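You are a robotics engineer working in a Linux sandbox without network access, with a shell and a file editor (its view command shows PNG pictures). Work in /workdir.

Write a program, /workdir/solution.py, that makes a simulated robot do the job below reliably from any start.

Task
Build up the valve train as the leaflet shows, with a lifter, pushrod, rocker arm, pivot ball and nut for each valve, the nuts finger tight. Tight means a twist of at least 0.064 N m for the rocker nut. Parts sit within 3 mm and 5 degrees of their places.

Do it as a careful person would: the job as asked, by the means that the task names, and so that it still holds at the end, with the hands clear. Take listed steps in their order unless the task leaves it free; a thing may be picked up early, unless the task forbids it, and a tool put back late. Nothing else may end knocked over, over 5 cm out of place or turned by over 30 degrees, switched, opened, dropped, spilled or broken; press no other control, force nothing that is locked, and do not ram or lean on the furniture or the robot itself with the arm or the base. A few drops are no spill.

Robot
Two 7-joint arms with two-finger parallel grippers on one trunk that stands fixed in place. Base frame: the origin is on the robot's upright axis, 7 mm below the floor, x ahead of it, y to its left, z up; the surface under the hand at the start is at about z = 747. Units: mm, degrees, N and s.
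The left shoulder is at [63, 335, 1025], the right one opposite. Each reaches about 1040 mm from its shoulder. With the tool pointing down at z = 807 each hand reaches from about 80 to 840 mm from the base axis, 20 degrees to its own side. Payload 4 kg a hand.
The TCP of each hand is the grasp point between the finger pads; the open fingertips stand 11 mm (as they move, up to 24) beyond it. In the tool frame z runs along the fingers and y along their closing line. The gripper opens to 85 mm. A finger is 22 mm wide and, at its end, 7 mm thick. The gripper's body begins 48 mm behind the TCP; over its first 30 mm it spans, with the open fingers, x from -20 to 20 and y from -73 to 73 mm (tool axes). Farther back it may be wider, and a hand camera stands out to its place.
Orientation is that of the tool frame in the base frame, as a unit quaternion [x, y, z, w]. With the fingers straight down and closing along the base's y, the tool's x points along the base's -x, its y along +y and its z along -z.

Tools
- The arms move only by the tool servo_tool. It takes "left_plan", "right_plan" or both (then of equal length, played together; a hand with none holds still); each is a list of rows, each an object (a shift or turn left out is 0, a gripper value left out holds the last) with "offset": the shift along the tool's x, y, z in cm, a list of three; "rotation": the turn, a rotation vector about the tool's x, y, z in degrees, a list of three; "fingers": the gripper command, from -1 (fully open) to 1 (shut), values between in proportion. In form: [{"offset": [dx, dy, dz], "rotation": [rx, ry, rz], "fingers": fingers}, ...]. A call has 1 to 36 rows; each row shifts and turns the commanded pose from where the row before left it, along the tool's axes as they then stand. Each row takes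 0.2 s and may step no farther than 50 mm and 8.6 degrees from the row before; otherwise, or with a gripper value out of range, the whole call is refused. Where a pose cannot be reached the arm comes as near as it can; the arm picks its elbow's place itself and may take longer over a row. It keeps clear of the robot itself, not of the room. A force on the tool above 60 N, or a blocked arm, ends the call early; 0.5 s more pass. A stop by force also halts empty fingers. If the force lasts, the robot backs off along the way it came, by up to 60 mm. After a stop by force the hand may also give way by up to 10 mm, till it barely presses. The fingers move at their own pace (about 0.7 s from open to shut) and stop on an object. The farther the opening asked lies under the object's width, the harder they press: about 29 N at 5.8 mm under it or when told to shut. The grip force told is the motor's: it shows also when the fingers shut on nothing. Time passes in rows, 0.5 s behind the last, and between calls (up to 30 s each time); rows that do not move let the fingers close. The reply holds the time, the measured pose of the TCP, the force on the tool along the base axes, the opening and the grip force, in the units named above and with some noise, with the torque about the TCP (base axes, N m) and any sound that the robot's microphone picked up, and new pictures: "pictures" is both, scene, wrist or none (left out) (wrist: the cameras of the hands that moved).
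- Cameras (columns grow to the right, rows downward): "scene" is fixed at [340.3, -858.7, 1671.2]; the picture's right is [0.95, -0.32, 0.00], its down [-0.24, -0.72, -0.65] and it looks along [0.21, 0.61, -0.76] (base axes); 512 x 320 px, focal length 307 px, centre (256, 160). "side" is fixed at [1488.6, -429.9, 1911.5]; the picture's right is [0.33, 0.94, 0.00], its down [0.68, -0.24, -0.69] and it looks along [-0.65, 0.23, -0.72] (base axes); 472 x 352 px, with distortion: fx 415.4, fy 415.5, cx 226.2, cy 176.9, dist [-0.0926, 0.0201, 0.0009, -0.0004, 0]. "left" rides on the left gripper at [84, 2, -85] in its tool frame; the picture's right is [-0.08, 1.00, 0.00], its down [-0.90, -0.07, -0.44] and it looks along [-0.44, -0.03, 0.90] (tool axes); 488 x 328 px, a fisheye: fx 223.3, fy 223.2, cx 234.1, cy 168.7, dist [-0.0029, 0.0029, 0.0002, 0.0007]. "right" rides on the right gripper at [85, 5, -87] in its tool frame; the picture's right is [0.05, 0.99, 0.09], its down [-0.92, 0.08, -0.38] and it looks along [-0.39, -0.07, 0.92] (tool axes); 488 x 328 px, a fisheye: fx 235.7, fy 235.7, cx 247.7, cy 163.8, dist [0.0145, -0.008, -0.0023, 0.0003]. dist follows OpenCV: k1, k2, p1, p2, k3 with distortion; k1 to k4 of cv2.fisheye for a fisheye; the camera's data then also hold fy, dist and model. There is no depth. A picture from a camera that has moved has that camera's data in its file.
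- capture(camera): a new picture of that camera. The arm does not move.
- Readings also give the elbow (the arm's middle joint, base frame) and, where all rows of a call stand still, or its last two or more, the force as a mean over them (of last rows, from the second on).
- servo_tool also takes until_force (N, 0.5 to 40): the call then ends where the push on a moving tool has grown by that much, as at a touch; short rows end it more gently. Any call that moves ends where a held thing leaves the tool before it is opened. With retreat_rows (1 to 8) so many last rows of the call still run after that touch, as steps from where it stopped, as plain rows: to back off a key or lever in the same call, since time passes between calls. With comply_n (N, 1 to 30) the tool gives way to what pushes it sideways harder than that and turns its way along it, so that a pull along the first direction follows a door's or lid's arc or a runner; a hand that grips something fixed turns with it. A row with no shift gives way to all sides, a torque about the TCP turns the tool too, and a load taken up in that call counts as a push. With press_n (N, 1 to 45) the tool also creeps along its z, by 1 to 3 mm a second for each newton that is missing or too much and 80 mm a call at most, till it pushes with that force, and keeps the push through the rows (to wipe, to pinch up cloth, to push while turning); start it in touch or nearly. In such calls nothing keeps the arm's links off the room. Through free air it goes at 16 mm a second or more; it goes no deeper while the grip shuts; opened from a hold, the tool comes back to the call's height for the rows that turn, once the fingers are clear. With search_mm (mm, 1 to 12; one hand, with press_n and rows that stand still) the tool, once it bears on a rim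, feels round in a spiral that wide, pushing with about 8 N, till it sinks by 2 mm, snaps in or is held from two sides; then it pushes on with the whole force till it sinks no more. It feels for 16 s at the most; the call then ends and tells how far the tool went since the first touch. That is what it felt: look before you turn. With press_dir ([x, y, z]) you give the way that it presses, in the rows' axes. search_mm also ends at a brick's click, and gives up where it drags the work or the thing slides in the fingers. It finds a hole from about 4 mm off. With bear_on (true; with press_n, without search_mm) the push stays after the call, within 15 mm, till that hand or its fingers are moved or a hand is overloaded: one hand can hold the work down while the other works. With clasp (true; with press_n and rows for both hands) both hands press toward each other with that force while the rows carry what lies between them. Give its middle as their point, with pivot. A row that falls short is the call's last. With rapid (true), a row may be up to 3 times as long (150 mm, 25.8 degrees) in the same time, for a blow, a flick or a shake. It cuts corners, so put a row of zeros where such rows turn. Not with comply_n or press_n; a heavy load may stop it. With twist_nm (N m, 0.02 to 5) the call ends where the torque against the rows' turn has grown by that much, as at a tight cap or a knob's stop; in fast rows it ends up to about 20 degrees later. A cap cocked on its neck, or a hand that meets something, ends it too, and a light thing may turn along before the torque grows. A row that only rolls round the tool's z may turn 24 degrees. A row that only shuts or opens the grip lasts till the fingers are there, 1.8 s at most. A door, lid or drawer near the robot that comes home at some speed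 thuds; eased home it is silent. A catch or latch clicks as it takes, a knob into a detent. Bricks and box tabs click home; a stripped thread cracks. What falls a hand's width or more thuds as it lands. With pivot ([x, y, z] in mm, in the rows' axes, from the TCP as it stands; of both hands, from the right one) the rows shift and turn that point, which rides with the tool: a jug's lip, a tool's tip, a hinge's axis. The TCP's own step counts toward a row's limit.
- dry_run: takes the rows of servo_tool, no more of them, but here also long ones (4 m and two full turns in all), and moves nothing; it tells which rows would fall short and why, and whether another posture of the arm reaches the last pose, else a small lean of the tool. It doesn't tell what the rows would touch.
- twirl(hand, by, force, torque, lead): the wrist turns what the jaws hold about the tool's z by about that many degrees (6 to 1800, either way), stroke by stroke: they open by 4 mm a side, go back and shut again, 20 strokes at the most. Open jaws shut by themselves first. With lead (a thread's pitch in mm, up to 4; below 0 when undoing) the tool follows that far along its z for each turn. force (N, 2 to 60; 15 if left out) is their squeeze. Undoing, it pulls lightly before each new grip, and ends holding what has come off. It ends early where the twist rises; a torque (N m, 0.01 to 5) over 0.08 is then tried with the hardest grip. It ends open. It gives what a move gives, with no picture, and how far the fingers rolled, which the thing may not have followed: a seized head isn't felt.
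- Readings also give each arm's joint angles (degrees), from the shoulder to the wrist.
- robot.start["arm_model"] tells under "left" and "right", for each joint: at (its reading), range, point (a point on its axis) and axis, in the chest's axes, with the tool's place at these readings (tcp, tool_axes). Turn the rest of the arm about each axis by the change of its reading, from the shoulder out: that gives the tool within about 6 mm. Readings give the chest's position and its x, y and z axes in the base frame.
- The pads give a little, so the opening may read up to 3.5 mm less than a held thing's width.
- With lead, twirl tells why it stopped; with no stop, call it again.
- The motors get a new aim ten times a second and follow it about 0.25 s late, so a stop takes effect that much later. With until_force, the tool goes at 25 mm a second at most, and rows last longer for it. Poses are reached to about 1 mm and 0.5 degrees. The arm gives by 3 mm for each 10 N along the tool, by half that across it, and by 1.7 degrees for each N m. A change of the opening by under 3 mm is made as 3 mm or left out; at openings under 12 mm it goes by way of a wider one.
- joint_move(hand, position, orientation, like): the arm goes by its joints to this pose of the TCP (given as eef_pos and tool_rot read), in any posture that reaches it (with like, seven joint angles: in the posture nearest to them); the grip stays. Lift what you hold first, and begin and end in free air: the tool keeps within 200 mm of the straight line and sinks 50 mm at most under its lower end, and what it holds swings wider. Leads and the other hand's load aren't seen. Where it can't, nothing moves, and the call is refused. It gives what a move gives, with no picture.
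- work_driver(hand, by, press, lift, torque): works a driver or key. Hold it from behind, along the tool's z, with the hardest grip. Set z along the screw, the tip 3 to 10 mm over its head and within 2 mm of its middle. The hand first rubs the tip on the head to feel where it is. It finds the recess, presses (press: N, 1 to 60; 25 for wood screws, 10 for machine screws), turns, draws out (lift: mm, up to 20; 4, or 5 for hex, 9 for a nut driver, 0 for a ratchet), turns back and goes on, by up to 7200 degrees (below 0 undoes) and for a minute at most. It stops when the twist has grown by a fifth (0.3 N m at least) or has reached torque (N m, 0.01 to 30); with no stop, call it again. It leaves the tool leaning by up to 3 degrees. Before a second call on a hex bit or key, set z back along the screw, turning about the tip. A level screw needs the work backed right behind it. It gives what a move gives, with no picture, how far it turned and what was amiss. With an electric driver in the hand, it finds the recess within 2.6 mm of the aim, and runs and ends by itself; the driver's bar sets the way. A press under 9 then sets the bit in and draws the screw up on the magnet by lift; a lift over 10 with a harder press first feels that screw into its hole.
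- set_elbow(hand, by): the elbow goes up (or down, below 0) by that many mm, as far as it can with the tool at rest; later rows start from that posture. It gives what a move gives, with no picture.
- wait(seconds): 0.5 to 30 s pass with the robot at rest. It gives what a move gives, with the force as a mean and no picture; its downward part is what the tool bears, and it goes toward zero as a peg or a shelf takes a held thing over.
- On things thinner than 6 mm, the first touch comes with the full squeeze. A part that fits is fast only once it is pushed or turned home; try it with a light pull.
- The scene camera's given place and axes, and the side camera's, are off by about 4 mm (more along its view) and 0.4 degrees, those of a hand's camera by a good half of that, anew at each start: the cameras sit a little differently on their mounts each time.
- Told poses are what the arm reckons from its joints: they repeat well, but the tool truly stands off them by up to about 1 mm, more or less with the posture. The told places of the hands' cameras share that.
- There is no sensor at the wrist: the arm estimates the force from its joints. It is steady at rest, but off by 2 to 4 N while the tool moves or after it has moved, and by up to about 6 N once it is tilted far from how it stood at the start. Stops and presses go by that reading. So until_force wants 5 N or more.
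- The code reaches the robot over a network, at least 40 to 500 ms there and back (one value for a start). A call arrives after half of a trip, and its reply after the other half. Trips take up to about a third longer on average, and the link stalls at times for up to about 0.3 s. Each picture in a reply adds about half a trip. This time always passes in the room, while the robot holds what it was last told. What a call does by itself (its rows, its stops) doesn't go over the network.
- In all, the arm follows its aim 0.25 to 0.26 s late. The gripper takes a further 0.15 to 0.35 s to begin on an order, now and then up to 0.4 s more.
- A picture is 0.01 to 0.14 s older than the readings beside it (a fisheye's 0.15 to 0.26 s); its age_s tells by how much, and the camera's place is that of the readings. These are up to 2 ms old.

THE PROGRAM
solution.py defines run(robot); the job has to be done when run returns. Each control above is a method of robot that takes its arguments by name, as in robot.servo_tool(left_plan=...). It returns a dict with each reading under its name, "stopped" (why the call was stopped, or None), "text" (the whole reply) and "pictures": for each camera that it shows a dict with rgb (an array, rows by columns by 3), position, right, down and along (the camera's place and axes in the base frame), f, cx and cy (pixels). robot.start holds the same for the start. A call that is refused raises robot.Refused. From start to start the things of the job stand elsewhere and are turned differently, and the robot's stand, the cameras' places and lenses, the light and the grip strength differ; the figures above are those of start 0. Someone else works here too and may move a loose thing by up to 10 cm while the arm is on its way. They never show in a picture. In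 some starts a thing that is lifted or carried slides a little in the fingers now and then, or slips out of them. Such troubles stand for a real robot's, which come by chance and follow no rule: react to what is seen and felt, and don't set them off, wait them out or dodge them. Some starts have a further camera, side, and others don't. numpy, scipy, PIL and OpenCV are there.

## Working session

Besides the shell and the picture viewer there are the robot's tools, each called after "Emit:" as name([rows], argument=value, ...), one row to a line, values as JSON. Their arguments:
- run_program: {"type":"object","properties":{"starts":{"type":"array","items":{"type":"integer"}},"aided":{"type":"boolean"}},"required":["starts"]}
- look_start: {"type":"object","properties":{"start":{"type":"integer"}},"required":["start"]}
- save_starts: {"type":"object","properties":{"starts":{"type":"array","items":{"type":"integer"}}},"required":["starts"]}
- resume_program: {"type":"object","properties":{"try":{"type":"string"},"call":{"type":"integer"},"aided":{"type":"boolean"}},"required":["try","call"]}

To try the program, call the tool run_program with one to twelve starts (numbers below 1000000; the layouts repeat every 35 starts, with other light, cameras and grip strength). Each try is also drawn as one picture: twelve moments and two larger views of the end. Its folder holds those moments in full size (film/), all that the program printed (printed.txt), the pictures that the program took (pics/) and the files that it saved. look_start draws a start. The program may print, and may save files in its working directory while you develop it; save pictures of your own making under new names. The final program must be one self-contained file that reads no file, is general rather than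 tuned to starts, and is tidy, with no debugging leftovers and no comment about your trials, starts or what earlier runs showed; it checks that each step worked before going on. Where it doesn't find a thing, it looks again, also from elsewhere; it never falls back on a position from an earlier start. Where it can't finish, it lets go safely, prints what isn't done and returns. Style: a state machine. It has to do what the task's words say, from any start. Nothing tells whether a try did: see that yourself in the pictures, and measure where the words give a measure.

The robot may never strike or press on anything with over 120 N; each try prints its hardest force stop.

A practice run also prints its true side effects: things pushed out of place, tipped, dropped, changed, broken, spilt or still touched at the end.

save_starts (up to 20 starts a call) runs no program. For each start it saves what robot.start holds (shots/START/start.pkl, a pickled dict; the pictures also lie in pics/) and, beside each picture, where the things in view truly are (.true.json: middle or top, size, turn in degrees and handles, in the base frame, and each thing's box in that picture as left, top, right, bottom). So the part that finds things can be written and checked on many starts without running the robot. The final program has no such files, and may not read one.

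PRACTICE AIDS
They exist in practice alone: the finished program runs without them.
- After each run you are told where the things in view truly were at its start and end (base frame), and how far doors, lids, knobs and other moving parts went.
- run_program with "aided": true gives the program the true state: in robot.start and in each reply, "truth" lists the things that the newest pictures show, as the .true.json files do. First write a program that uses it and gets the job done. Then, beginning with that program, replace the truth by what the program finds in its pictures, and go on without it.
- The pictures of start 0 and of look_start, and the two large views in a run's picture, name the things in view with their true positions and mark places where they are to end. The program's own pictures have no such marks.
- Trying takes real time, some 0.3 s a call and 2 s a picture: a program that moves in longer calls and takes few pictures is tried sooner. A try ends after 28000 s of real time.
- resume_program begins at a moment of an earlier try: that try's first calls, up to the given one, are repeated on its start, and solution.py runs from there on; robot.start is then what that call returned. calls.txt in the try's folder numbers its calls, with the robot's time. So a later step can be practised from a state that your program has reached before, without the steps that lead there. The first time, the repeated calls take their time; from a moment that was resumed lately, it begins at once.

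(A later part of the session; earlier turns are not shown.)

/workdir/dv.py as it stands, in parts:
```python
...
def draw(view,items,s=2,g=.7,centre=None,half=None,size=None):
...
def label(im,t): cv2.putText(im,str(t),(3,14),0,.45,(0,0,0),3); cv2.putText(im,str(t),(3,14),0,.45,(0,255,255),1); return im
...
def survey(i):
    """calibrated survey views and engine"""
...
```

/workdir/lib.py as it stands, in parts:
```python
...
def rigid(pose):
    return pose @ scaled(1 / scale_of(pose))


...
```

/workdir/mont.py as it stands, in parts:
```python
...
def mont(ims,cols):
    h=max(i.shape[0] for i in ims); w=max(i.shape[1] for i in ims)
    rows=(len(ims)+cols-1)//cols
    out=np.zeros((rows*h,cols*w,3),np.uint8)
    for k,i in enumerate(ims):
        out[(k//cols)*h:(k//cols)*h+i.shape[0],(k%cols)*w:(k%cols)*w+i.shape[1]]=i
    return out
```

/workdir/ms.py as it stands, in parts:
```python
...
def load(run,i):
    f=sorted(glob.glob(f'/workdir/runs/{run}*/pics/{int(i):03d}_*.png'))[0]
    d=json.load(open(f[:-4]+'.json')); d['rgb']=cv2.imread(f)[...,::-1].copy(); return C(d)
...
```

```bash
cd /workdir && cat src/e_ground.py src/f_parts.py src/g_finding.py
```

```text
# ---------------------------------------------------------------------------- the table


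def largest_patches(mask, count):
    """The largest connected patches of a mask, each as a mask."""
    labels, _ = ndimage.label(mask)
    sizes = np.bincount(labels.ravel())[1:]
    return [labels == i + 1 for i in np.argsort(-sizes)[:count]]


def enclosing_rectangle(points):
    """The level pose, facing about along x, and the size of the least rectangle round the points."""
    centre, _, angle = cv2.minAreaRect(points[:, :2].astype(np.float32))
    pose = shift(*centre, 0) @ turn(((angle + 45) % 90 - 45) * Z)
    return pose, np.ptp(apply(inverse(pose), points), axis=0)[:2]


def learn_wood(views, engine):
    """Notes the colour that the table near the engine has in each camera."""
    points = apply(engine, box((-200, -170, -140, 115, 140), range(-300, 301, 20), (0,)))
    for mount in {view.mount for view in views}:
        samples = [view.sample(view.project(points), view.tones) for view in views if view.mount is mount]
        mount.wood = np.median(np.vstack([tones[clear] for tones, clear in samples]), axis=0)


def ground_votes(views, engine, cells):
    """For each cell, the share of the views that show wood there, and the share that show a tray."""
    votes, counts = 0, 0
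    for view in views:
        found, clear = view.sample(view.project(apply(engine, cells)), view.grounds)
        clear[clear] = ~ENGINE_BULK.hides(cells[clear], apply(inverse(engine), view.eye))
        votes, counts = votes + found * clear[..., None], counts + clear[..., None]
    return np.moveaxis(votes / np.maximum(counts, 1), -1, 0)


def fit_tray(views, engine, cells):
    """The shape and pose of the tray that covers these cells."""
    rough, size = enclosing_rectangle(cells)
    shape = TRAYS[int(size.prod() > 36500)]
    if abs(size[1] - 2 * shape.high[0]) < abs(size[0] - 2 * shape.high[0]) - 30:
        rough = rough @ turn(-np.copysign(90, rough[1, 0]) * Z)

    def place(values):
        return engine @ rough @ shift(*values[:2], 0) @ turn(values[2] * Z)

    def sights(values):
        return [(view, shape, inverse(view.pose) @ place(values)) for view in views]

    return shape, place(align(sights, np.zeros(3), [5, 5, 5], (4, 2, 2)))


class Relief:
    """Things of unknown shape: over each covered cell, solid up to where some view shows wood behind."""

    STEP = 10.0

    def __init__(self, views, engine, cells, covered):
        columns = cells[covered][:, None] + box((0,), (0,), np.arange(0, 330, self.STEP))
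        free = np.zeros(columns.shape[:2], bool)
        for view in views if covered.any() else ():
            found, clear = view.sample(view.project(apply(engine, columns)), view.grounds)
            free |= ndimage.binary_opening(clear & (found[..., 0] > 0.5), np.ones((1, 4)))
        heights = np.zeros(covered.shape)
        heights[covered] = self.STEP * np.cumprod(~free, axis=1).sum(1)
        self.heights = ndimage.grey_closing(heights, 5) * ndimage.binary_propagation(heights > 90, mask=covered)
        air = self.heights[..., None] <= np.arange(0, 450, self.STEP)
        self.field = self.STEP * (ndimage.distance_transform_edt(air) - 1)
        self.low, self.high = cells[0, 0], cells[-1, -1] + heights.max() * Z

    def distance(self, points, exact_within=np.inf):
        found = ndimage.map_coordinates(self.field, (points - self.low).T / self.STEP, order=1, mode="nearest")
        return np.minimum(found, exact_within)


class Table:
    """The table top with the engine, the trays and the other things that stand on it."""

    def __init__(self, views, engine):
        self.engine = engine
        learn_wood(views, engine)
        cells = grid(np.arange(-400, 600, 5), np.arange(-750, 750, 5))
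        wood, tray = ground_votes(views, engine, cells + TRAY_TOP / 2 * Z)
        self.trays = [fit_tray(views, engine, cells[patch])
                      for patch in largest_patches(tray > 0.4, 2) if patch.sum() > 600]
        bare, = largest_patches(ndimage.binary_opening(wood + tray > 0.6, iterations=3), 1)
        middle, size = enclosing_rectangle(cells[bare])
        self.top = Shape([box(*zip(-size / 2, size / 2), (-200, 200))]), engine @ middle
        points = apply(engine, cells.reshape(-1, 3))
        covered = (wood < 0.3).ravel() & (distance_from(*self.top, points) < 5)
        for shape, pose in self.screens:
            covered &= distance_from(shape, pose, points, 15) > 12
        covered = ndimage.binary_opening(covered.reshape(wood.shape), np.ones((7, 7)))
        self.clutter = Relief(views, engine, cells[::2, ::2], covered[::2, ::2]), engine

    @property
    def screens(self):
        return [(ENGINE, self.engine), *self.trays]

    def ground(self, points):
        """The points, each moved up or down onto the table, a tray or the engine's foot."""
        result = np.array(points, float)
        result[:, 2] = self.engine[2, 3]
        decks = [(PLATE, self.engine), (SHELF, self.engine)]
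        decks += [(np.column_stack([shape.low, [*shape.high[:2], TRAY_TOP]]), pose) for shape, pose in self.trays]
        for limits, pose in decks:
            (low, high), local = np.transpose(limits), apply(inverse(pose), points)
            result[((low < local) & (local < high))[:, :2].all(1), 2] = apply(pose, high)[2]
        return result

    def cells(self, step, inset=0.0):
        """Points all over the open ground."""
        shape, pose = self.top
        xs, ys = (np.arange(low + inset, high - inset, step) for low, high in zip(shape.low[:2], shape.high))
        points = self.ground(apply(pose, grid(xs, ys).reshape(-1, 3)))
        return points[(distance_from(*self.clutter, points) > -5)
                      & (distance_from(ENGINE_BULK, self.engine, points + 10 * Z, 5) > 4)]
# ---------------------------------------------------------------------------- the parts

BLACK, STEEL, ZINC = np.eye(3)


@dataclass(eq=False)
class Kind:
    """A sort of part. Its frame lies at its middle, with z up as it sits in the engine."""
    name: str
    shape: Shape
    spots: np.ndarray
    rests: list
    clarity: float


@dataclass(eq=False)
class Part:
    kind: Kind
    pose: np.ndarray
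    score: float = 0.0

    @property
    def centre(self):
        return self.pose[:3, 3]

    @property
    def core(self):
        """Points well inside the part."""
        spans = [np.linspace(-0.6, 0.6, 7 if size > 20 else 3) * size for size in self.kind.shape.high]
        return apply(self.pose, box(*spans))

    def overlaps(self, other):
        if np.linalg.norm(self.centre - other.centre) > self.kind.shape.high.max() + other.kind.shape.high.max():
            return False
        return any(np.all(np.abs(apply(inverse(a.pose), b.core)) < a.kind.shape.high - 1, axis=1).any()
                   for a, b in ((self, other), (other, self)))


def spots(points, normals, finish):
    """Points with the finish that they show toward their normal, or to all sides if it is zero."""
    return np.hstack([np.broadcast_to(values, (len(points), 3)) for values in (points, normals, finish)])


def rests(tilt, headings, span=360):
    """A way to lie on level ground, as its turns."""
    return [turn(span * i / headings * Z) @ turn(tilt) for i in range(headings)]


def lifter_kind():
    radius, top = 10.75, 25.15
    edges = [ring(0, 0, top, radius, 20), ring(0, 0, top, 7.9, 16), flanks(0, 0, radius, (-top, top), 6),
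             ring(0, 0, -top, radius, 14), ring(0, 0, -3.3, radius, 10), ring(0, 0, 3.3, radius, 10)]
    around = polygon(0, 0, 0, 1, 8)
    marks = [spots(4 * around + top * Z, Z, BLACK), spots(9.3 * around + top * Z, Z, STEEL),
             spots(6 * around - top * Z, -Z, STEEL), spots(radius * around, around, BLACK),
             *(spots(radius * around + z * Z, around, STEEL) for z in (-14, 14))]
    return Kind("lifter", Shape([post(0, 0, radius, (-top, top), 24)], edges), np.vstack(marks),
                [rests(0 * Y, 1), rests(90 * Y, 24), rests(180 * Y, 1)], 0.55)


def pushrod_kind():
    radius, top = 3.95, 70.4
    solid = np.vstack([post(0, 0, radius, (3 - top, top - 3)), post(0, 0, 1.5, (-top, top))])
    ends = [np.hstack([np.tile((top - radius) * end * Z, (8, 1)), polygon(0, 0, 0, 1, 8), np.full((8, 1), radius)])
            for end in (-1, 1)]
    shape = Shape([solid], [flanks(0, 0, radius, (8 - top, top - 8), 7)], ends)
    return Kind("pushrod", shape, spots(box((0,), (0,), range(-25, 56, 10)), 0, BLACK),
                [rests(0 * Y, 1), rests(90 * Y, 36, 180)], 0.6)


def rocker_kind():
    half, wall = 13.15, 10.85
    ridge = [(-38.8, 3.6), (-20.2, 9.1), (13.2, 9.1), (38.8, 3.6)]
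    belly = [(-23.8, -1.5), (-19.2, -9.1), (8.1, -9.1), (12.7, -1.5)]
    solids = [box((-19.2, 8.1), (-half, half), (-9.1, -6.8)), box((-38.8, -22), (-half, half), (-1.5, 2)),
              box((11, 38.8), (-half, half), (-1.5, 2)), post(-29.8, 0, 5, (2, 6), 8)]
    edges = [line((x, -wall, 2), (x, wall, 2), 3.5) for x in (-38.8, -22, 11, 38.8)]
    edges += [rectangle((-11.6, 0.5), (-5.6, 5.6), -6.8, 4), ring(-29.8, 0, 2.5, 5.5, 8)]
    rims = []
    for side in (1, -1):
        ys = (side * wall, side * half)
        solids += [slab(ridge + [(-38.8, -1.5), (38.8, -1.5)], ys), slab(belly, ys)]
        edges.append(chain(slab(ridge, ys[1:]), 4.5))
        rims.append(chain(slab([(-38.8, -1.5), *belly, (38.8, -1.5)], ys[1:]), 6))
    marks = spots(box((-34, -26, 16, 24, 33), (-7, 7), (2,)), 0, ZINC)
    return Kind("rocker arm", Shape(solids, edges, rims), marks,
                [rests(0 * X, 36), rests(180 * X, 36), rests(90 * X, 36), rests(-90 * X, 36)], 0.52)


def ball_kind():
    radius, top, equator, bore = 9.75, 5.55, 2.75, 5.15
    rings = [polygon(0, 0, z, np.sqrt(radius ** 2 - min(z - equator, 0) ** 2), 16)
             for z in (top, equator, 0, -2.2, -4, -top)]
    round_side = np.hstack([np.tile(equator * Z, (26, 1)), Shape.BEVELS, np.full((26, 1), radius)])
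    edges = [ring(0, 0, top, radius, 20), ring(0, 0, top, bore, 12), ring(0, 0, -top, bore, 12)]
    marks = [spots(polygon(0, 0, top, 7.5, 8), Z, STEEL), spots(polygon(0, 0, -3.5, 7.5, 8), -Z, STEEL + BLACK)]
    return Kind("pivot ball", Shape([np.vstack(rings)], edges, [round_side]), np.vstack(marks),
                [rests(0 * Y, 1), rests(50 * Y, 8), rests(90 * Y, 8), rests(180 * Y, 1)], 0.75)


def nut_kind():
    top = 12.2
    corners = apply(turn(30 * Z), polygon(0, 0, 0, 9.35, 6))
    edges = [line(corner - top * Z, corner + top * Z, 5) for corner in corners]
    rims = [chain(corners + z * Z, 3, closed=True) for z in (-top, top)]
    marks = [spots(0.6 * corners + z * Z, 0, BLACK) for z in (-8, 8)]
    return Kind("nut", Shape([np.vstack([corners - top * Z, corners + top * Z])], edges, rims), np.vstack(marks),
                [rests(90 * Y, 9, 180), rests(0 * Y, 3, 60)], 0.54)


KINDS = LIFTER, PUSHROD, ROCKER, BALL, NUT = lifter_kind(), pushrod_kind(), rocker_kind(), ball_kind(), nut_kind()
# ---------------------------------------------------------------------------- finding parts

SURE, DOUBTFUL = 0.7, 0.33


def evidence(view, kind, pose, offsets):
    """How well the edges and the finish of a part fit the picture at each offset, and how much that counts."""
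    eye = apply(inverse(pose), view.eye)
    points, tangents = kind.shape.outline(eye)
    along = unit(np.subtract(*view.project(apply(pose, [points + tangents, points]))))
    across = np.float32([along[:, 1] ** 2 - along[:, 0] ** 2, -2 * along.prod(1)])
    points = apply(pose, points)
    grain, shown = view.sample(view.project(points, offsets), view.grain)
    if len(offsets) == 1:
        shown &= view.unscreened(points + offsets)
    fit = (grain[..., 0] * across[0] + grain[..., 1] * across[1]) * shown
    lengthwise = 0.5 + 0.45 * unit(across.sum(1)) @ across
    edges = [fit @ share / (shown @ share + 0.5) for share in (lengthwise, 1 - lengthwise)]
    edges = 0.65 * np.minimum(*edges) + 0.35 * np.maximum(*edges)
    marks, normals, finishes = kind.spots[:, :3], kind.spots[:, 3:6], kind.spots[:, 6:]
    facing = np.where(normals.any(1), ramp(normals @ unit(eye), 0.6, 0.9), 1)
    found, clear = view.sample(view.project(apply(pose, marks), offsets), view.finishes)
    finish = (np.minimum(np.einsum("ijk,jk->ij", found, finishes), 1) * clear @ facing + 0.2) / (clear @ facing + 0.5)
    return edges, finish, shown.mean(1) ** 3 * (300 / np.linalg.norm(eye)) ** 3


def likeness(views, kind, pose, offsets=np.zeros((1, 3)), open_to=1.0):
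    """How much the views look like this part at each offset, from about 0 to 1."""
    edges, finish, weights = np.moveaxis([evidence(view, kind, pose, offsets) for view in views], 1, 0)
    weights = weights * open_to
    weights /= weights.sum(0) + 0.08
    return (edges * weights).sum(0) * (0.3 + 0.7 * (finish * weights).sum(0)) / kind.clarity


def best_views(views, points, count):
    """The nearest views that show the points."""
    def merit(view):
        shown = view.sample(view.project(points))[1]
        shown[shown] = view.unscreened(points[shown])
        return shown.mean() / np.linalg.norm(view.eye - points.mean(0)) ** 2

    rated = sorted(((merit(view), i) for i, view in enumerate(views)), reverse=True)
    return [views[i] for value, i in rated[:count] if value > 0]


def refine(views, part, reaches, leeway=(5, 5, 3, 8, 8, 20)):
    """The part, moved onto its edges in the pictures."""
    def place(values):
        return shift(values[:3]) @ turn_about(part.centre, values[3:]) @ part.pose

    def sights(values):
        pose = place(values)
        return [(view, part.kind.shape, camera @ pose) for view, camera in zip(views, cameras)]

    cameras = [inverse(view.pose) for view in views]
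    pose = place(align(sights, np.zeros(6), leeway, reaches))
    return Part(part.kind, pose, likeness(views, part.kind, pose)[0])


def busy_cells(views, table, cells):
    """The cells of the ground near which the views show edges in more than one direction."""
    total, weights = 0, 1e-3
    points, to_engine = cells + 8 * Z, inverse(table.engine)
    for view in views:
        values, shown = view.sample(view.project(points), view.bustle)
        shown[shown] = ~ENGINE_BULK.hides(apply(to_engine, points[shown]), apply(to_engine, view.eye))
        weight = shown * (300 / np.linalg.norm(points - view.eye, axis=-1)) ** 4
        total, weights = total + weight * np.minimum(values, 0.25), weights + weight
    return cells[total > 0.19 * weights]


def guesses(views, table, cells, kind, turns):
    """The best places for a part that lies in one of these turns on one of these cells, best first."""
    found = []
    tiles = np.unique(cells[:, :2] // 90, axis=0, return_inverse=True)[1].ravel()
    for tile in np.unique(tiles):
        places = cells[tiles == tile]
        middle = places.mean(0)
        near = best_views(views, places[::5] + 10 * Z, 3)
        open_to = np.array([view.unscreened(places + 20 * Z) for view in near]) + 0.2
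        for rest in turns if near else ():
            pose = rest @ scaled(scale_of(table.engine))
            pose = shift(middle - apply(pose, kind.shape.corners)[:, 2].min() * Z) @ pose
            scores = likeness(near, kind, pose, places - middle, open_to)
            found += [Part(kind, shift(places[i] - middle) @ pose, scores[i])
                      for i in np.argsort(-scores)[:12] if scores[i] > 0.15]
    return sorted(found, key=lambda part: -part.score)


def firm_up(views, guess):
    """The best fit of a part near a guess."""
    views = best_views(views, guess.core + 5 * Z, 6)
    if not views:
        return Part(guess.kind, guess.pose)
    offsets = box((-2.4, -1.2, 0, 1.2, 2.4), (-2.4, -1.2, 0, 1.2, 2.4), (-4, 0, 4))
    scores = likeness(views, guess.kind, guess.pose, offsets) - 0.01 * np.abs(offsets[:, 2])
    return refine(views, Part(guess.kind, shift(offsets[scores.argmax()]) @ guess.pose), (2, 1.5, 1.5))


def sift(parts):
    """The best of these parts that do not take up one another's room."""
    kept = []
    for part in sorted(parts, key=lambda part: -part.score):
        if not any(part.overlaps(other) for other in kept):
            kept.append(part)
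    return kept


def find_kind(views, table, cells, kind, turns, count, known):
    """Parts of one kind; each place gets a few tries before the next is looked at."""
    found, tries = [], {}
    for guess in guesses(views, table, cells, kind, turns):
        place = next((other for other in tries if guess.overlaps(other)), guess)
        if tries.get(place, 0) >= 3 or any(guess.overlaps(other) for other in known if other.score > 0.85):
            continue
        if distance_from(ENGINE, table.engine, guess.core + 2 * Z, 1).min() < -3.5:
            continue
        if place is guess and len(tries) >= count:
            break
        tries[place] = tries.get(place, 0) + 1
        found.append(firm_up(views, guess))
    return [part for part in found if distance_from(ENGINE, table.engine, part.core + 2 * Z, 1).min() > -2]


def find_parts(views, table, cells, wanted):
    """The parts on these cells, best first; parts that lie unusually are sought while some are missing."""
    found = []
    cells = busy_cells(views, table, cells)
    for way in range(max(len(kind.rests) for kind in wanted)):
        for kind, count in wanted.items():
            lacking = count - sum(part.kind is kind and part.score > SURE for part in found)
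            if lacking > 0 and way < len(kind.rests):
                found = sift(found + find_kind(views, table, cells, kind, kind.rests[way], lacking + 3, found))
                for part in found:
                    if part.score > 0.85:
                        cells = cells[distance_from(part.kind.shape, part.pose, cells + 6 * Z, 5) > 3]
    return [part for part in found if part.score > DOUBTFUL]
```

```bash
cd /workdir && cat src/h_bench.py solution.py dv.py devlog.py build.py ed.py t13.py
```

```text
# ---------------------------------------------------------------------------- the bench

TRAVEL_MARGIN = 15.0
TALLEST_THING = 260.0
TRUNK = Shape([box((-50, 170), (-460, 460), (650, 760)), post(0, 0, 45, (760, 2000)),
               post(60, 330, 60, (760, 1090)), post(60, -330, 60, (760, 1090))])


class Bench:
    """What is known of the work and of the things about it."""

    def __init__(self, engine):
        self.engine = engine
        self.trays = []
        self.parts = []
        self.clutter = None

    @property
    def table_z(self):
        return self.engine[2, 3]

    def solids(self, without=()):
        parts = [(part.kind.shape, part.pose) for part in self.parts if part not in without]
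        return [(ENGINE, self.engine), (TRUNK, np.eye(4)), *self.trays, *parts]

    def room(self, centres, radii, without=()):
        """The free room about each ball, exact up to the travel margin."""
        room = centres[:, 2] - self.table_z
        if self.clutter is None:
            room = room - TALLEST_THING
        else:
            room = np.minimum(room, self.clutter.distance(centres))
        for shape, pose in self.solids(without):
            scale, corners = scale_of(pose), apply(pose, box(*zip(shape.low, shape.high)))
            near = np.maximum(corners.min(0) - centres, centres - corners.max(0)).max(1) < radii + TRAVEL_MARGIN
            if near.any():
                found = shape.distance(apply(inverse(pose), centres[near]), (radii[near] + TRAVEL_MARGIN) / scale)
                room[near] = np.minimum(room[near], scale * found)
        return np.minimum(room - radii, TRAVEL_MARGIN)

    def clearance(self, arm, poses, hand, without=()):
        """For each tool pose, the least room left about the hand's balls and the forearm."""
        poses = np.reshape(poses, (-1, 4, 4))
        elbow, wrist, _ = arm.postures(poses)
        forearm = wrist[:, None] + np.linspace(0.15, 1, 6)[:, None] * (elbow - wrist)[:, None]
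        centres = np.concatenate([hand[:, :3] @ poses[:, :3, :3].swapaxes(1, 2) + poses[:, None, :3, 3], forearm], 1)
        radii = np.tile(np.concatenate([hand[:, 3], np.full(6, 55.0)]), len(poses))
        return self.room(centres.reshape(-1, 3), radii, without).reshape(len(poses), -1).min(1)

    def can_glide(self, arm, start, goal, hand, margin, without=()):
        poses = glide(start, goal, 10, 4)
        return arm.can_glide(poses) and self.clearance(arm, poses, hand, without).min() >= margin

    def route(self, arm, goal, hand, without=()):
        """The lowest free way to a tool pose, as a list of (kind of motion, pose); None if there is none."""
        start = arm.pose
        at_start, at_goal = self.clearance(arm, [start, goal], hand, without) - 1
        if arm.miss(goal) < 60 and self.can_glide(arm, start, goal, hand, min(at_start, at_goal), without):
            return [(arm.move, goal)]
        for level in np.arange(min(start[2, 3], goal[2, 3]), self.table_z + 520, 30):
            a, b = (arm.drawn_in(shift(0, 0, level - pose[2, 3]) @ pose) if level > pose[2, 3] else pose
                    for pose in (start, goal))
            if (self.clearance(arm, [a, b], hand, without).min() >= TRAVEL_MARGIN - 1
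                    and self.can_glide(arm, start, a, hand, at_start, without)
                    and self.can_glide(arm, goal, b, hand, at_goal, without)):
                across = arm.sweep(*arm.postures([a, b])[2])
                if self.clearance(arm, across, hand, without).min() >= TRAVEL_MARGIN - 3:
                    return [(arm.move, a)] * (a is not start) + [(arm.swing, b)] + [(arm.move, goal)] * (b is not goal)
        return None

    def travel(self, arm, goal, hand, without=()):
        way = self.route(arm, goal, hand, without)
        if way is None:
            raise Trouble("no free way for the hand")
        for motion, pose in way:
            motion(pose)

    def vantages(self, arm, target, distance, sight=-Z, facing=None):
        """Tool poses from which the hand camera sees the target about along the line of sight, best first."""
        lens = inverse(arm.camera @ turn(8 * X))
        poses, costs = [], []
        for tilt, around in [(0, 0), *itertools.product((10, 20, 30, 42), range(0, 360, 30))]:
            along = frame(target, Y, sight)[:3, :3] @ turn(tilt * bearing(around))[:3, 2]
            for yaw in range(0, 360, 20):
                poses.append(frame(target - distance * along, bearing(yaw), along) @ lens)
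                costs.append(tilt + (0 if facing is None else 0.2 * angle_between(bearing(yaw), facing)))
        poses = np.array(poses)
        strain = arm.strain(poses)
        costs = costs + 8 * strain + 0.03 * np.abs(arm.postures(poses)[2][:, 6] - arm.joints[6])
        for i in np.argsort(costs):
            if strain[i] < 0.9 and self.clearance(arm, poses[i], hand_balls(OPEN))[0] >= TRAVEL_MARGIN - 1:
                yield poses[i]

    def look_at(self, arm, target, distance, sight=-Z, facing=None):
        for pose in itertools.islice(self.vantages(arm, target, distance, sight, facing), 8):
            if self.route(arm, pose, hand_balls(OPEN)):
                self.travel(arm, pose, hand_balls(OPEN))
                return arm.look()
        return None
import sys
sys.path.insert(0,'/workdir')
from lib import *
import devlog,traceback,time,pickle
def run(robot):
    sys.stdout=open('out.txt','w',buffering=1); np.set_printoptions(precision=1,suppress=True,linewidth=170)
    robot=devlog.Logged(robot)
    try: go(robot)
    except Exception: traceback.print_exc(file=sys.stdout)
def go(robot):
    link=Link(robot); arms=[Arm(link,s) for s in('left','right')]
    E,sc=spot_engine([a.first_view for a in arms]+[View(robot.start['pictures']['scene'],Mount())],740)
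    bench=Bench(E); R=rigid(E); print(time.time(),E[:3,3],sc)
    def park(arm,first=False):
        s=np.sign(arm.shoulder[1]); p=arm.shoulder+420*bearing(65*s); p[2]=bench.table_z+400
        P=frame(p,bearing(65*s-90),-Z); arm.swing(P) if first else bench.travel(arm,P,hand_balls(OPEN)); rep(arm,'park')
    def rep(arm,t): print(robot.n,robot.t,arm.side,t,arm.pose[:3,3],arm.joints,arm.postures(arm.pose[None])[2][0],arm.postures(arm.pose[None])[0][0]-arm.reading('elbow'))
    for a in arms: a.mount.error=spot_pads([a.first_view])
    for a in arms: park(a,True)
    for arm in arms[::-1]:
        s=np.sign(arm.shoulder[1]); order=[(-170,0),(-170,210),(-170,420),(110,420),(110,210),(110,0)]
        for x,y in order:
            v=bench.look_at(arm,apply(R,(x,s*y,0)),410,facing=-X); rep(arm,(x,y,v is not None and apply(inverse(R),v.pose[:3,3])))
        v=bench.look_at(arm,apply(R,(0,0,170)),250,sight=unit(np.array([.5,-.4*s,-1])),facing=-s*Y); rep(arm,('e1',v is not None))
        v=bench.look_at(arm,apply(R,(0,0,170)),250,sight=unit(np.array([.2,0,-1])),facing=s*Y); rep(arm,('e2',v is not None))
        park(arm)
    for c in('scene','side'):
        if c in robot.start['pictures']: robot.capture(camera=c)
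    print(time.time())
"""dev helpers"""
import pickle,glob,json,time,sys,os
import build; open('/workdir/lib.py','w').write(build.source())
from lib import *
from mont import mont
np.set_printoptions(precision=2,suppress=True,linewidth=190)
def start(i): return pickle.load(open(f'/workdir/shots/{i}/start.pkl','rb'))
def draw(view,items,s=2,g=.7,centre=None,half=None,size=None):
    im=view.rgb[...,::-1]; o=np.zeros(2)
    im=im*(0.6+0.4*view.clear[...,None]).astype(np.float32)
    if centre is not None:
        c=np.round(view.project(np.array(centre,float))); o=c-half; s=size/(2*half)
        im=cv2.warpAffine(im,np.array([[1,0,-o[0]],[0,1,-o[1]]]),(2*half,2*half))
    im=cv2.resize(im,None,fx=s,fy=s,interpolation=cv2.INTER_CUBIC); im=(255*(np.clip(im,0,255)/255.)**g).astype(np.uint8).copy()
    for k,it in enumerate(items):
        shape,pose=it[:2]; col=it[2] if len(it)>2 else (0,255,0)
        p=shape.outline(apply(inverse(pose),view.pose[:3,3]))[0] if hasattr(shape,'outline') else shape
        for uv in view.project(apply(pose,p)):
            q=(uv-o+.5)*s-.5
            if np.abs(q).max()<1e4: cv2.circle(im,(int(round(q[0])),int(round(q[1]))),1,col,-1)
    return im
def label(im,t): cv2.putText(im,str(t),(3,14),0,.45,(0,0,0),3); cv2.putText(im,str(t),(3,14),0,.45,(0,255,255),1); return im
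def truth(i):
    seen={}
    for f in glob.glob(f'/workdir/shots/{i}/pics/*.true.json'):
        d=json.load(open(f)); d=d if isinstance(d,list) else d.get('things',d)
        for t in d: seen[(t['name'],tuple(t['centre']))]=t
    return list(seen.values())
import devlog
def tool_pose(d,h):
    T=shift(d[h+'_eef_pos']);T[:3,:3]=Rotation.from_quat(d[h+'_tool_rot']).as_matrix();return T
def load_views(path,n=None):
    L=devlog.read(path+'/log.pkl'); M={h:Mount() for h in('left','right')}; V=[]; last={}
    for i,(name,a,r,_) in enumerate(L):
        last.update(r)
        for h,p in r.get('pictures',{}).items():
            if h in M and (n is None or len(V)<n):
                v=View(p,M[h],tool_pose(last,h)); v.side=h; v.call=i; v.gap=last[h+'_finger_gap']
                if i==0: M[h].correct(spot_pads([v]))
                mask_fingers(v,round(v.gap)); V.append(v)
    return L,M,V
SURV={int(p.split('start')[1]):p for p in sorted(glob.glob('/workdir/runs/01[2-5]_start*'))}
def survey(i):
    """calibrated survey views and engine"""
    f=f'/workdir/cache/s{i}.pkl'
    if not os.path.exists(f):
        L,M,V=load_views(SURV[i],18)
        E,sc=spot_engine(V[:2]+[View(L[0][2]['pictures']['scene'],Mount())],740)
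        for h in M: M[h].correct(spot_pads([v for v in V if v.side==h]))
        for v in V: v.clear=v.lit.copy(); mask_fingers(v,85)
        E=calibrate(V,E,(10,8,6,4,3,2,2,1.5))
        pickle.dump((E,{h:M[h].error for h in M}),open(f,'wb'))
    E,err=pickle.load(open(f,'rb')); L,M,V=load_views(SURV[i],18)
    for h in M: M[h].correct(err[h])
    for v in V: v.clear=v.lit.copy(); mask_fingers(v,85)
    return V,E
def scene(i):
    V,E=survey(i); tb=Table(V,E)
    for v in V: v.screens=tb.screens
    return V,tb
def nearest_truth(T,p):
    c=[t for t in T if p.kind.name in t['name']]
    if not c: return None,99
    t=min(c,key=lambda t:np.linalg.norm(p.centre-t['centre'])); return t,np.linalg.norm(p.centre-t['centre'])
def crop(V,p,size=128,k=0,mm=None,over=True,g=.8):
    vs=best_views(V,p.core+5*Z,k+1) or V; v=vs[-1]; mm=mm or p.kind.shape.high.max()*1.2+14
    return draw(v,[(p.kind.shape,p.pose)]*over,centre=p.centre,half=int(mm*230/np.linalg.norm(v.eye-p.centre)),size=size,g=g)
"""dev wrapper: logs every reply"""
import pickle,sys,time,cv2,numpy as np,traceback
class Logged:
    def __init__(s,r): s.r=r; s.start=r.start; s.Refused=r.Refused; s.f=open('log.pkl','wb'); s.n=0; s.t=0; s.put('start',{},r.start)
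    def put(s,name,args,rep):
        rep=dict(rep); s.t=rep.get('time_s',s.t)
        rep['pictures']={k:dict(p,rgb=cv2.imencode('.png',np.ascontiguousarray(p['rgb']))[1]) for k,p in rep.get('pictures',{}).items()}
        pickle.dump((name,args,rep,time.time()),s.f); s.f.flush()
    def __getattr__(s,name):
        def f(**a):
            rep=getattr(s.r,name)(**a); s.n+=1; s.put(name,a,rep); return rep
        return f
def read(path):
    out=[]
    with open(path,'rb') as f:
        while True:
            try: e=pickle.load(f)
            except EOFError: break
            for p in e[2].get('pictures',{}).values(): p['rgb']=cv2.imdecode(p['rgb'],1)
            out.append(e)
    return out
import glob,sys
def source(): return ''.join(open(f).read()+'\n' for f in sorted(glob.glob('/workdir/src/[a-z]_*.py'))).rstrip('\n')+'\n'
if __name__=='__main__':
    open('/workdir/lib.py','w').write(source())
def sub(path,*pairs):
    path='/workdir/'+path; s=open(path).read()
    for a,b in zip(pairs[::2],pairs[1::2]):
        assert s.count(a)==1,(s.count(a),a)
        s=s.replace(a,b)
    open(path,'w').write(s)
def between(path,a,b,new):
    path='/workdir/'+path; s=open(path).read(); i=s.index(a); j=len(s) if b is None else s.index(b,i+1)
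    open(path,'w').write(s[:i]+new+s[j:])
from dv import *
from multiprocessing import Pool
def one(i):
    cv2.setNumThreads(1); t=time.time()
    V,tb=scene(i); T=truth(i); P=find_parts(V,tb,tb.cells(3.5),dict.fromkeys(KINDS,4)); txt='%2d '%i; ims=[]
    pickle.dump([(KINDS.index(p.kind),p.pose,p.score) for p in P],open(f'cache/p{i}.pkl','wb'))
    for k in KINDS:
        Q=[p for p in P if p.kind is k][:6]
        txt+=k.name[:3]+' '+' '.join('%.2f%s'%(p.score,'*' if d<6 else ' ') for p in Q[2:] for _,d in[nearest_truth(T,p)]).ljust(24)
        ims+=[label(crop(V,p,size=160,over=j<4),'%d %s%d %.2f'%(i,k.name[:2],j,p.score)) for j,p in enumerate(Q[:5]) if p.score<.75 or j==4]
    return txt+'%ds'%(time.time()-t),ims
R=Pool(2).map(one,list(map(int,sys.argv[1:])) or sorted(SURV)); print('\n'.join(r[0] for r in R))
cv2.imwrite('v/a.png',mont(sum((r[1] for r in R),[]),12))
```

View /workdir/start0/pics/000_scene.png

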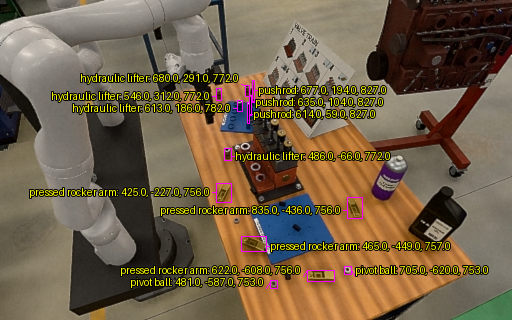

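```bash
cd /workdir && head -c 2500 layouts.txt; ls runs | tail -30; cat xp.py | head -80; cat mont.py; python -c "
import json,glob
f=glob.glob('shots/7/pics/*scene*.true.json')[0]
d=json.load(open(f)); print(type(d)); d=d if isinstance(d,list) else d['things']; print(d[0]); print(d[-1])"
```

```text
0 4 cams
   hydrauli [21, 21, 50] (613,186,782 y-143 t0) (486,-66,772 y-49 t0) (680,291,772 y44 t0) (546,312,772 y-84 t0)
   pivot ba [19, 19, 11] (438,-351,753 y163 t0) (481,-587,753 y-159 t0) (705,-620,753 y98 t0) (805,-181,753 y-176 t0)
   pressed  [26, 77, 18] (465,-449,757 y-131 t3) (425,-227,756 y-39 t0) (622,-608,756 y-109 t0) (835,-436,756 y-11 t0)
   pushrod [8, 8, 139] (677,194,827 y-115 t1) (656,149,827 y-115 t1) (635,104,827 y-115 t1) (614,59,827 y-115 t1)
1 4 cams
   hydrauli [21, 21, 49] (359,43,763 y-109 t0) (588,-12,763 y50 t0) (562,260,763 y-176 t0) (532,192,763 y-70 t0)
   pivot ba [19, 19, 11] (552,-87,752 y-130 t0) (276,-375,744 y-15 t0) (344,-205,744 y-101 t0) (397,-235,752 y-158 t0)
   pressed  [26, 76, 18] (604,-505,748 y-163 t0) (458,-546,748 y-23 t0) (254,-227,748 y-169 t0) (471,-256,755 y81 t0)
   pushrod [8, 7, 137] (459,307,817 y-84 t1) (464,258,817 y-84 t1) (469,210,817 y-84 t1) (474,161,817 y-84 t1)
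2 4 cams
   hydrauli [20, 20, 47] (467,201,764 y-45 t0) (387,320,755 y-12 t0) (634,195,755 y-101 t0) (426,-26,755 y-48 t0)
   pivot ba [18, 18, 10] (616,-234,739 y-58 t38) (538,-323,746 y-133 t0) (845,-345,736 y-40 t0) (804,-448,736 y-138 t0)
   pressed  [24, 72, 17] (627,37,747 y-86 t0) (632,-547,740 y-176 t0) (737,-93,740 y-168 t0) (675,-409,749 y1 t0)
   pushrod [8, 7, 132] (568,254,806 y-101 t1) (559,208,806 y-101 t1) (550,161,806 y-101 t1) (541,115,806 y-101 t1)
3 4 cams
   hydrauli [20, 20, 47] (372,99,765 y-160 t0) (467,-26,763 y-175 t0) (376,-39,755 y-36 t0) (675,-49,755 y39 t0)
   pivot ba [18, 18, 10] (332,-218,737 y-116 t0) (362,-156,737 y-58 t0) (477,-524,746 y-147 t0)
   pressed  [24, 72, 17] (707,-284,740 y84 t0) (381,-276,740 y-22 t0) (420,-169,743 y13 t15) (333,-447,746 y108 t20)
   pushrod [7, 7, 131] (448,205,807 y-73 t1) (462,160,807 y-73 t1) (476,115,807 y-73 t1) (489,71,807 y-73 t1)
   rocker n [15, 17, 22] (609,-563,739 y124 t90)
4 4 cams
   hydrauli [22, 22, 51] (568,161,773 y117 t0) (517,231,773 y-21 t0) (281,-84,773 y-22 t0) (248,122,773 y11 t0)
   pivot ba [20, 20, 11] (355,-267,763 y-15 t0) (590,-143,753 y34 t0) (326,-146,753 y7 t0) (569,-403,763 y-3 t0)
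   pressed  [27, 79, 19] (644,-316,756 y-38 t0) (362,-409,767 y-59 t0) (462,-507,756 y98 t0) (280,-318,756 y-101 t0)
   pushrod [8, 8, 144] (477,324,829 y-95 t1) (473,273,829 y-95 t1) (469,221,829 y-95 t1) (464,170,829 y-95 t1)
5 4 cams
   hydrauli [23, 23, 53] (586,396,757 y63 t0) (669,205,757 y31 t0) (397,-24,757 y29 t0) (398,125,757 y-14 t0)
   pivot b007_start0
008_start0
009_start0
010_start0
011_start0
012_start0
012_start13
012_start6
013_start1
013_start12
013_start16
013_start17
013_start2
013_start21
013_start25
013_start3
013_start30
013_start34
013_start7
013_start8
014_start10
014_start11
014_start12
014_start17
014_start3
014_start4
014_start5
014_start9
015_start17
015_start32
"""experiment helpers"""
import numpy as np, pickle, time, os
from scipy.spatial.transform import Rotation as Rot
np.set_printoptions(precision=2,suppress=True,linewidth=170)
def rot(ax,a): return Rot.from_euler(ax,a,degrees=True).as_matrix()
def tool(yaw=0,pitch=0,roll=0):
    return rot('z',yaw)@np.diag([-1.,1,-1])@rot('y',pitch)@rot('z',roll)
class B:
    def __init__(s,r):
        s.r=r; s.last=r.start; s.log=[r.start]; s.cmd={h:s.pose(h) for h in('left','right')}; s.v=True
    def pose(s,h): return np.array(s.last[h+'_eef_pos']),Rot.from_quat(s.last[h+'_tool_rot']).as_matrix()
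    def note(s,r): s.last=r; s.log.append(r); return r
    def rep(s,h,tag=''):
        p,R=s.cmd[h];p1,R1=s.pose(h);l=s.last
        if s.v: print(len(s.log)-1,h[0],tag,'t',l['time_s'],'p',p1,'e',(p1-p).round(1),Rot.from_matrix(R1@R.T).as_rotvec(degrees=True).round(1),'F',l[h+'_contact_force'],'gap',l[h+'_finger_gap'],l[h+'_grip_force'],l['stopped'] or '')
    def go(s,h,p=None,R=None,pic=None,f=None,step=45,still=0,tag='',**k):
        p0,R0=s.cmd[h]; p=p0 if p is None else np.array(p,float); R=R0 if R is None else R
        rv=Rot.from_matrix(R0.T@R).as_rotvec(degrees=True)
        n=int(max(1,np.ceil(np.linalg.norm(p-p0)/step),np.ceil(np.linalg.norm(rv)/8)))
        rows=[]
        for i in range(n):
            Ri=R0@Rot.from_rotvec(rv*i/n,degrees=True).as_matrix()
            rows.append(dict(offset=list(Ri.T@(p-p0)/n/10),rotation=list(rv/n)))
            if f is not None: rows[-1]['fingers']=f
        rows+=[dict(offset=[0,0,0])]*still
        if pic: k['pictures']=pic
        s.note(s.r.servo_tool(**{h+'_plan':rows},**k)); s.cmd[h]=(p,R)
        s.rep(h,tag)
        if s.last['stopped'] or k.get('until_force') or k.get('press_n'): s.cmd[h]=s.pose(h)
    def by(s,h,d,**k): s.go(h,s.cmd[h][0]+d,**k)
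    def jm(s,h,p,R,like=None):
        k={} if like is None else dict(like=list(like))
        s.note(s.r.joint_move(hand=h,position=list(map(float,p)),orientation=list(Rot.from_matrix(R).as_quat()),**k)); s.cmd[h]=(np.array(p,float),R); s.rep(h,'jm %s'%s.last[h+'_joint angles'])
    def cap(s,c):
        r=s.r.capture(camera=c); s.log.append(r); return r
    def save(s): pickle.dump(s.log,open('log.pkl','wb'))
import sys,cv2,numpy as np
def mont(ims,cols):
    h=max(i.shape[0] for i in ims); w=max(i.shape[1] for i in ims)
    rows=(len(ims)+cols-1)//cols
    out=np.zeros((rows*h,cols*w,3),np.uint8)
    for k,i in enumerate(ims):
        out[(k//cols)*h:(k//cols)*h+i.shape[0],(k%cols)*w:(k%cols)*w+i.shape[1]]=i
    return out
<class 'dict'>
{'name': 'hydraulic lifter', 'centre': [567.0, -16.0, 785.0], 'size': [23.0, 23.0, 53.0], 'yaw': -132.0, 'tilt': 0, 'foot_top_z': [758.0, 811.0], 'box': [236, 135, 242, 150]}
{'name': 'pivot ball', 'centre': [477.0, -155.0, 756.0], 'size': [21.0, 21.0, 12.0], 'yaw': -111.0, 'tilt': 0, 'foot_top_z': [750.0, 762.0], 'box': [237, 175, 243, 181]}
```

```bash
cd /workdir && cat > t15.py <<'E'
from dv import *
ims=[]
for i in [0,3,5,9,12,17,21,30,34]:
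    V,E=survey(i); R=rigid(E)
    # best view of leaflet: pick by whiteness
    def wh(v): return ((v.rgb.min(2)>150)&(np.ptp(v.rgb,axis=2)<35)&(v.clear>0)).sum()
    v=max(V[2:],key=wh); ims.append(label(draw(v,[],s=1.25,g=1),i))
cv2.imwrite('v/a.png',mont(ims,3))
E
python t15.py
```

```text
(no output)
```

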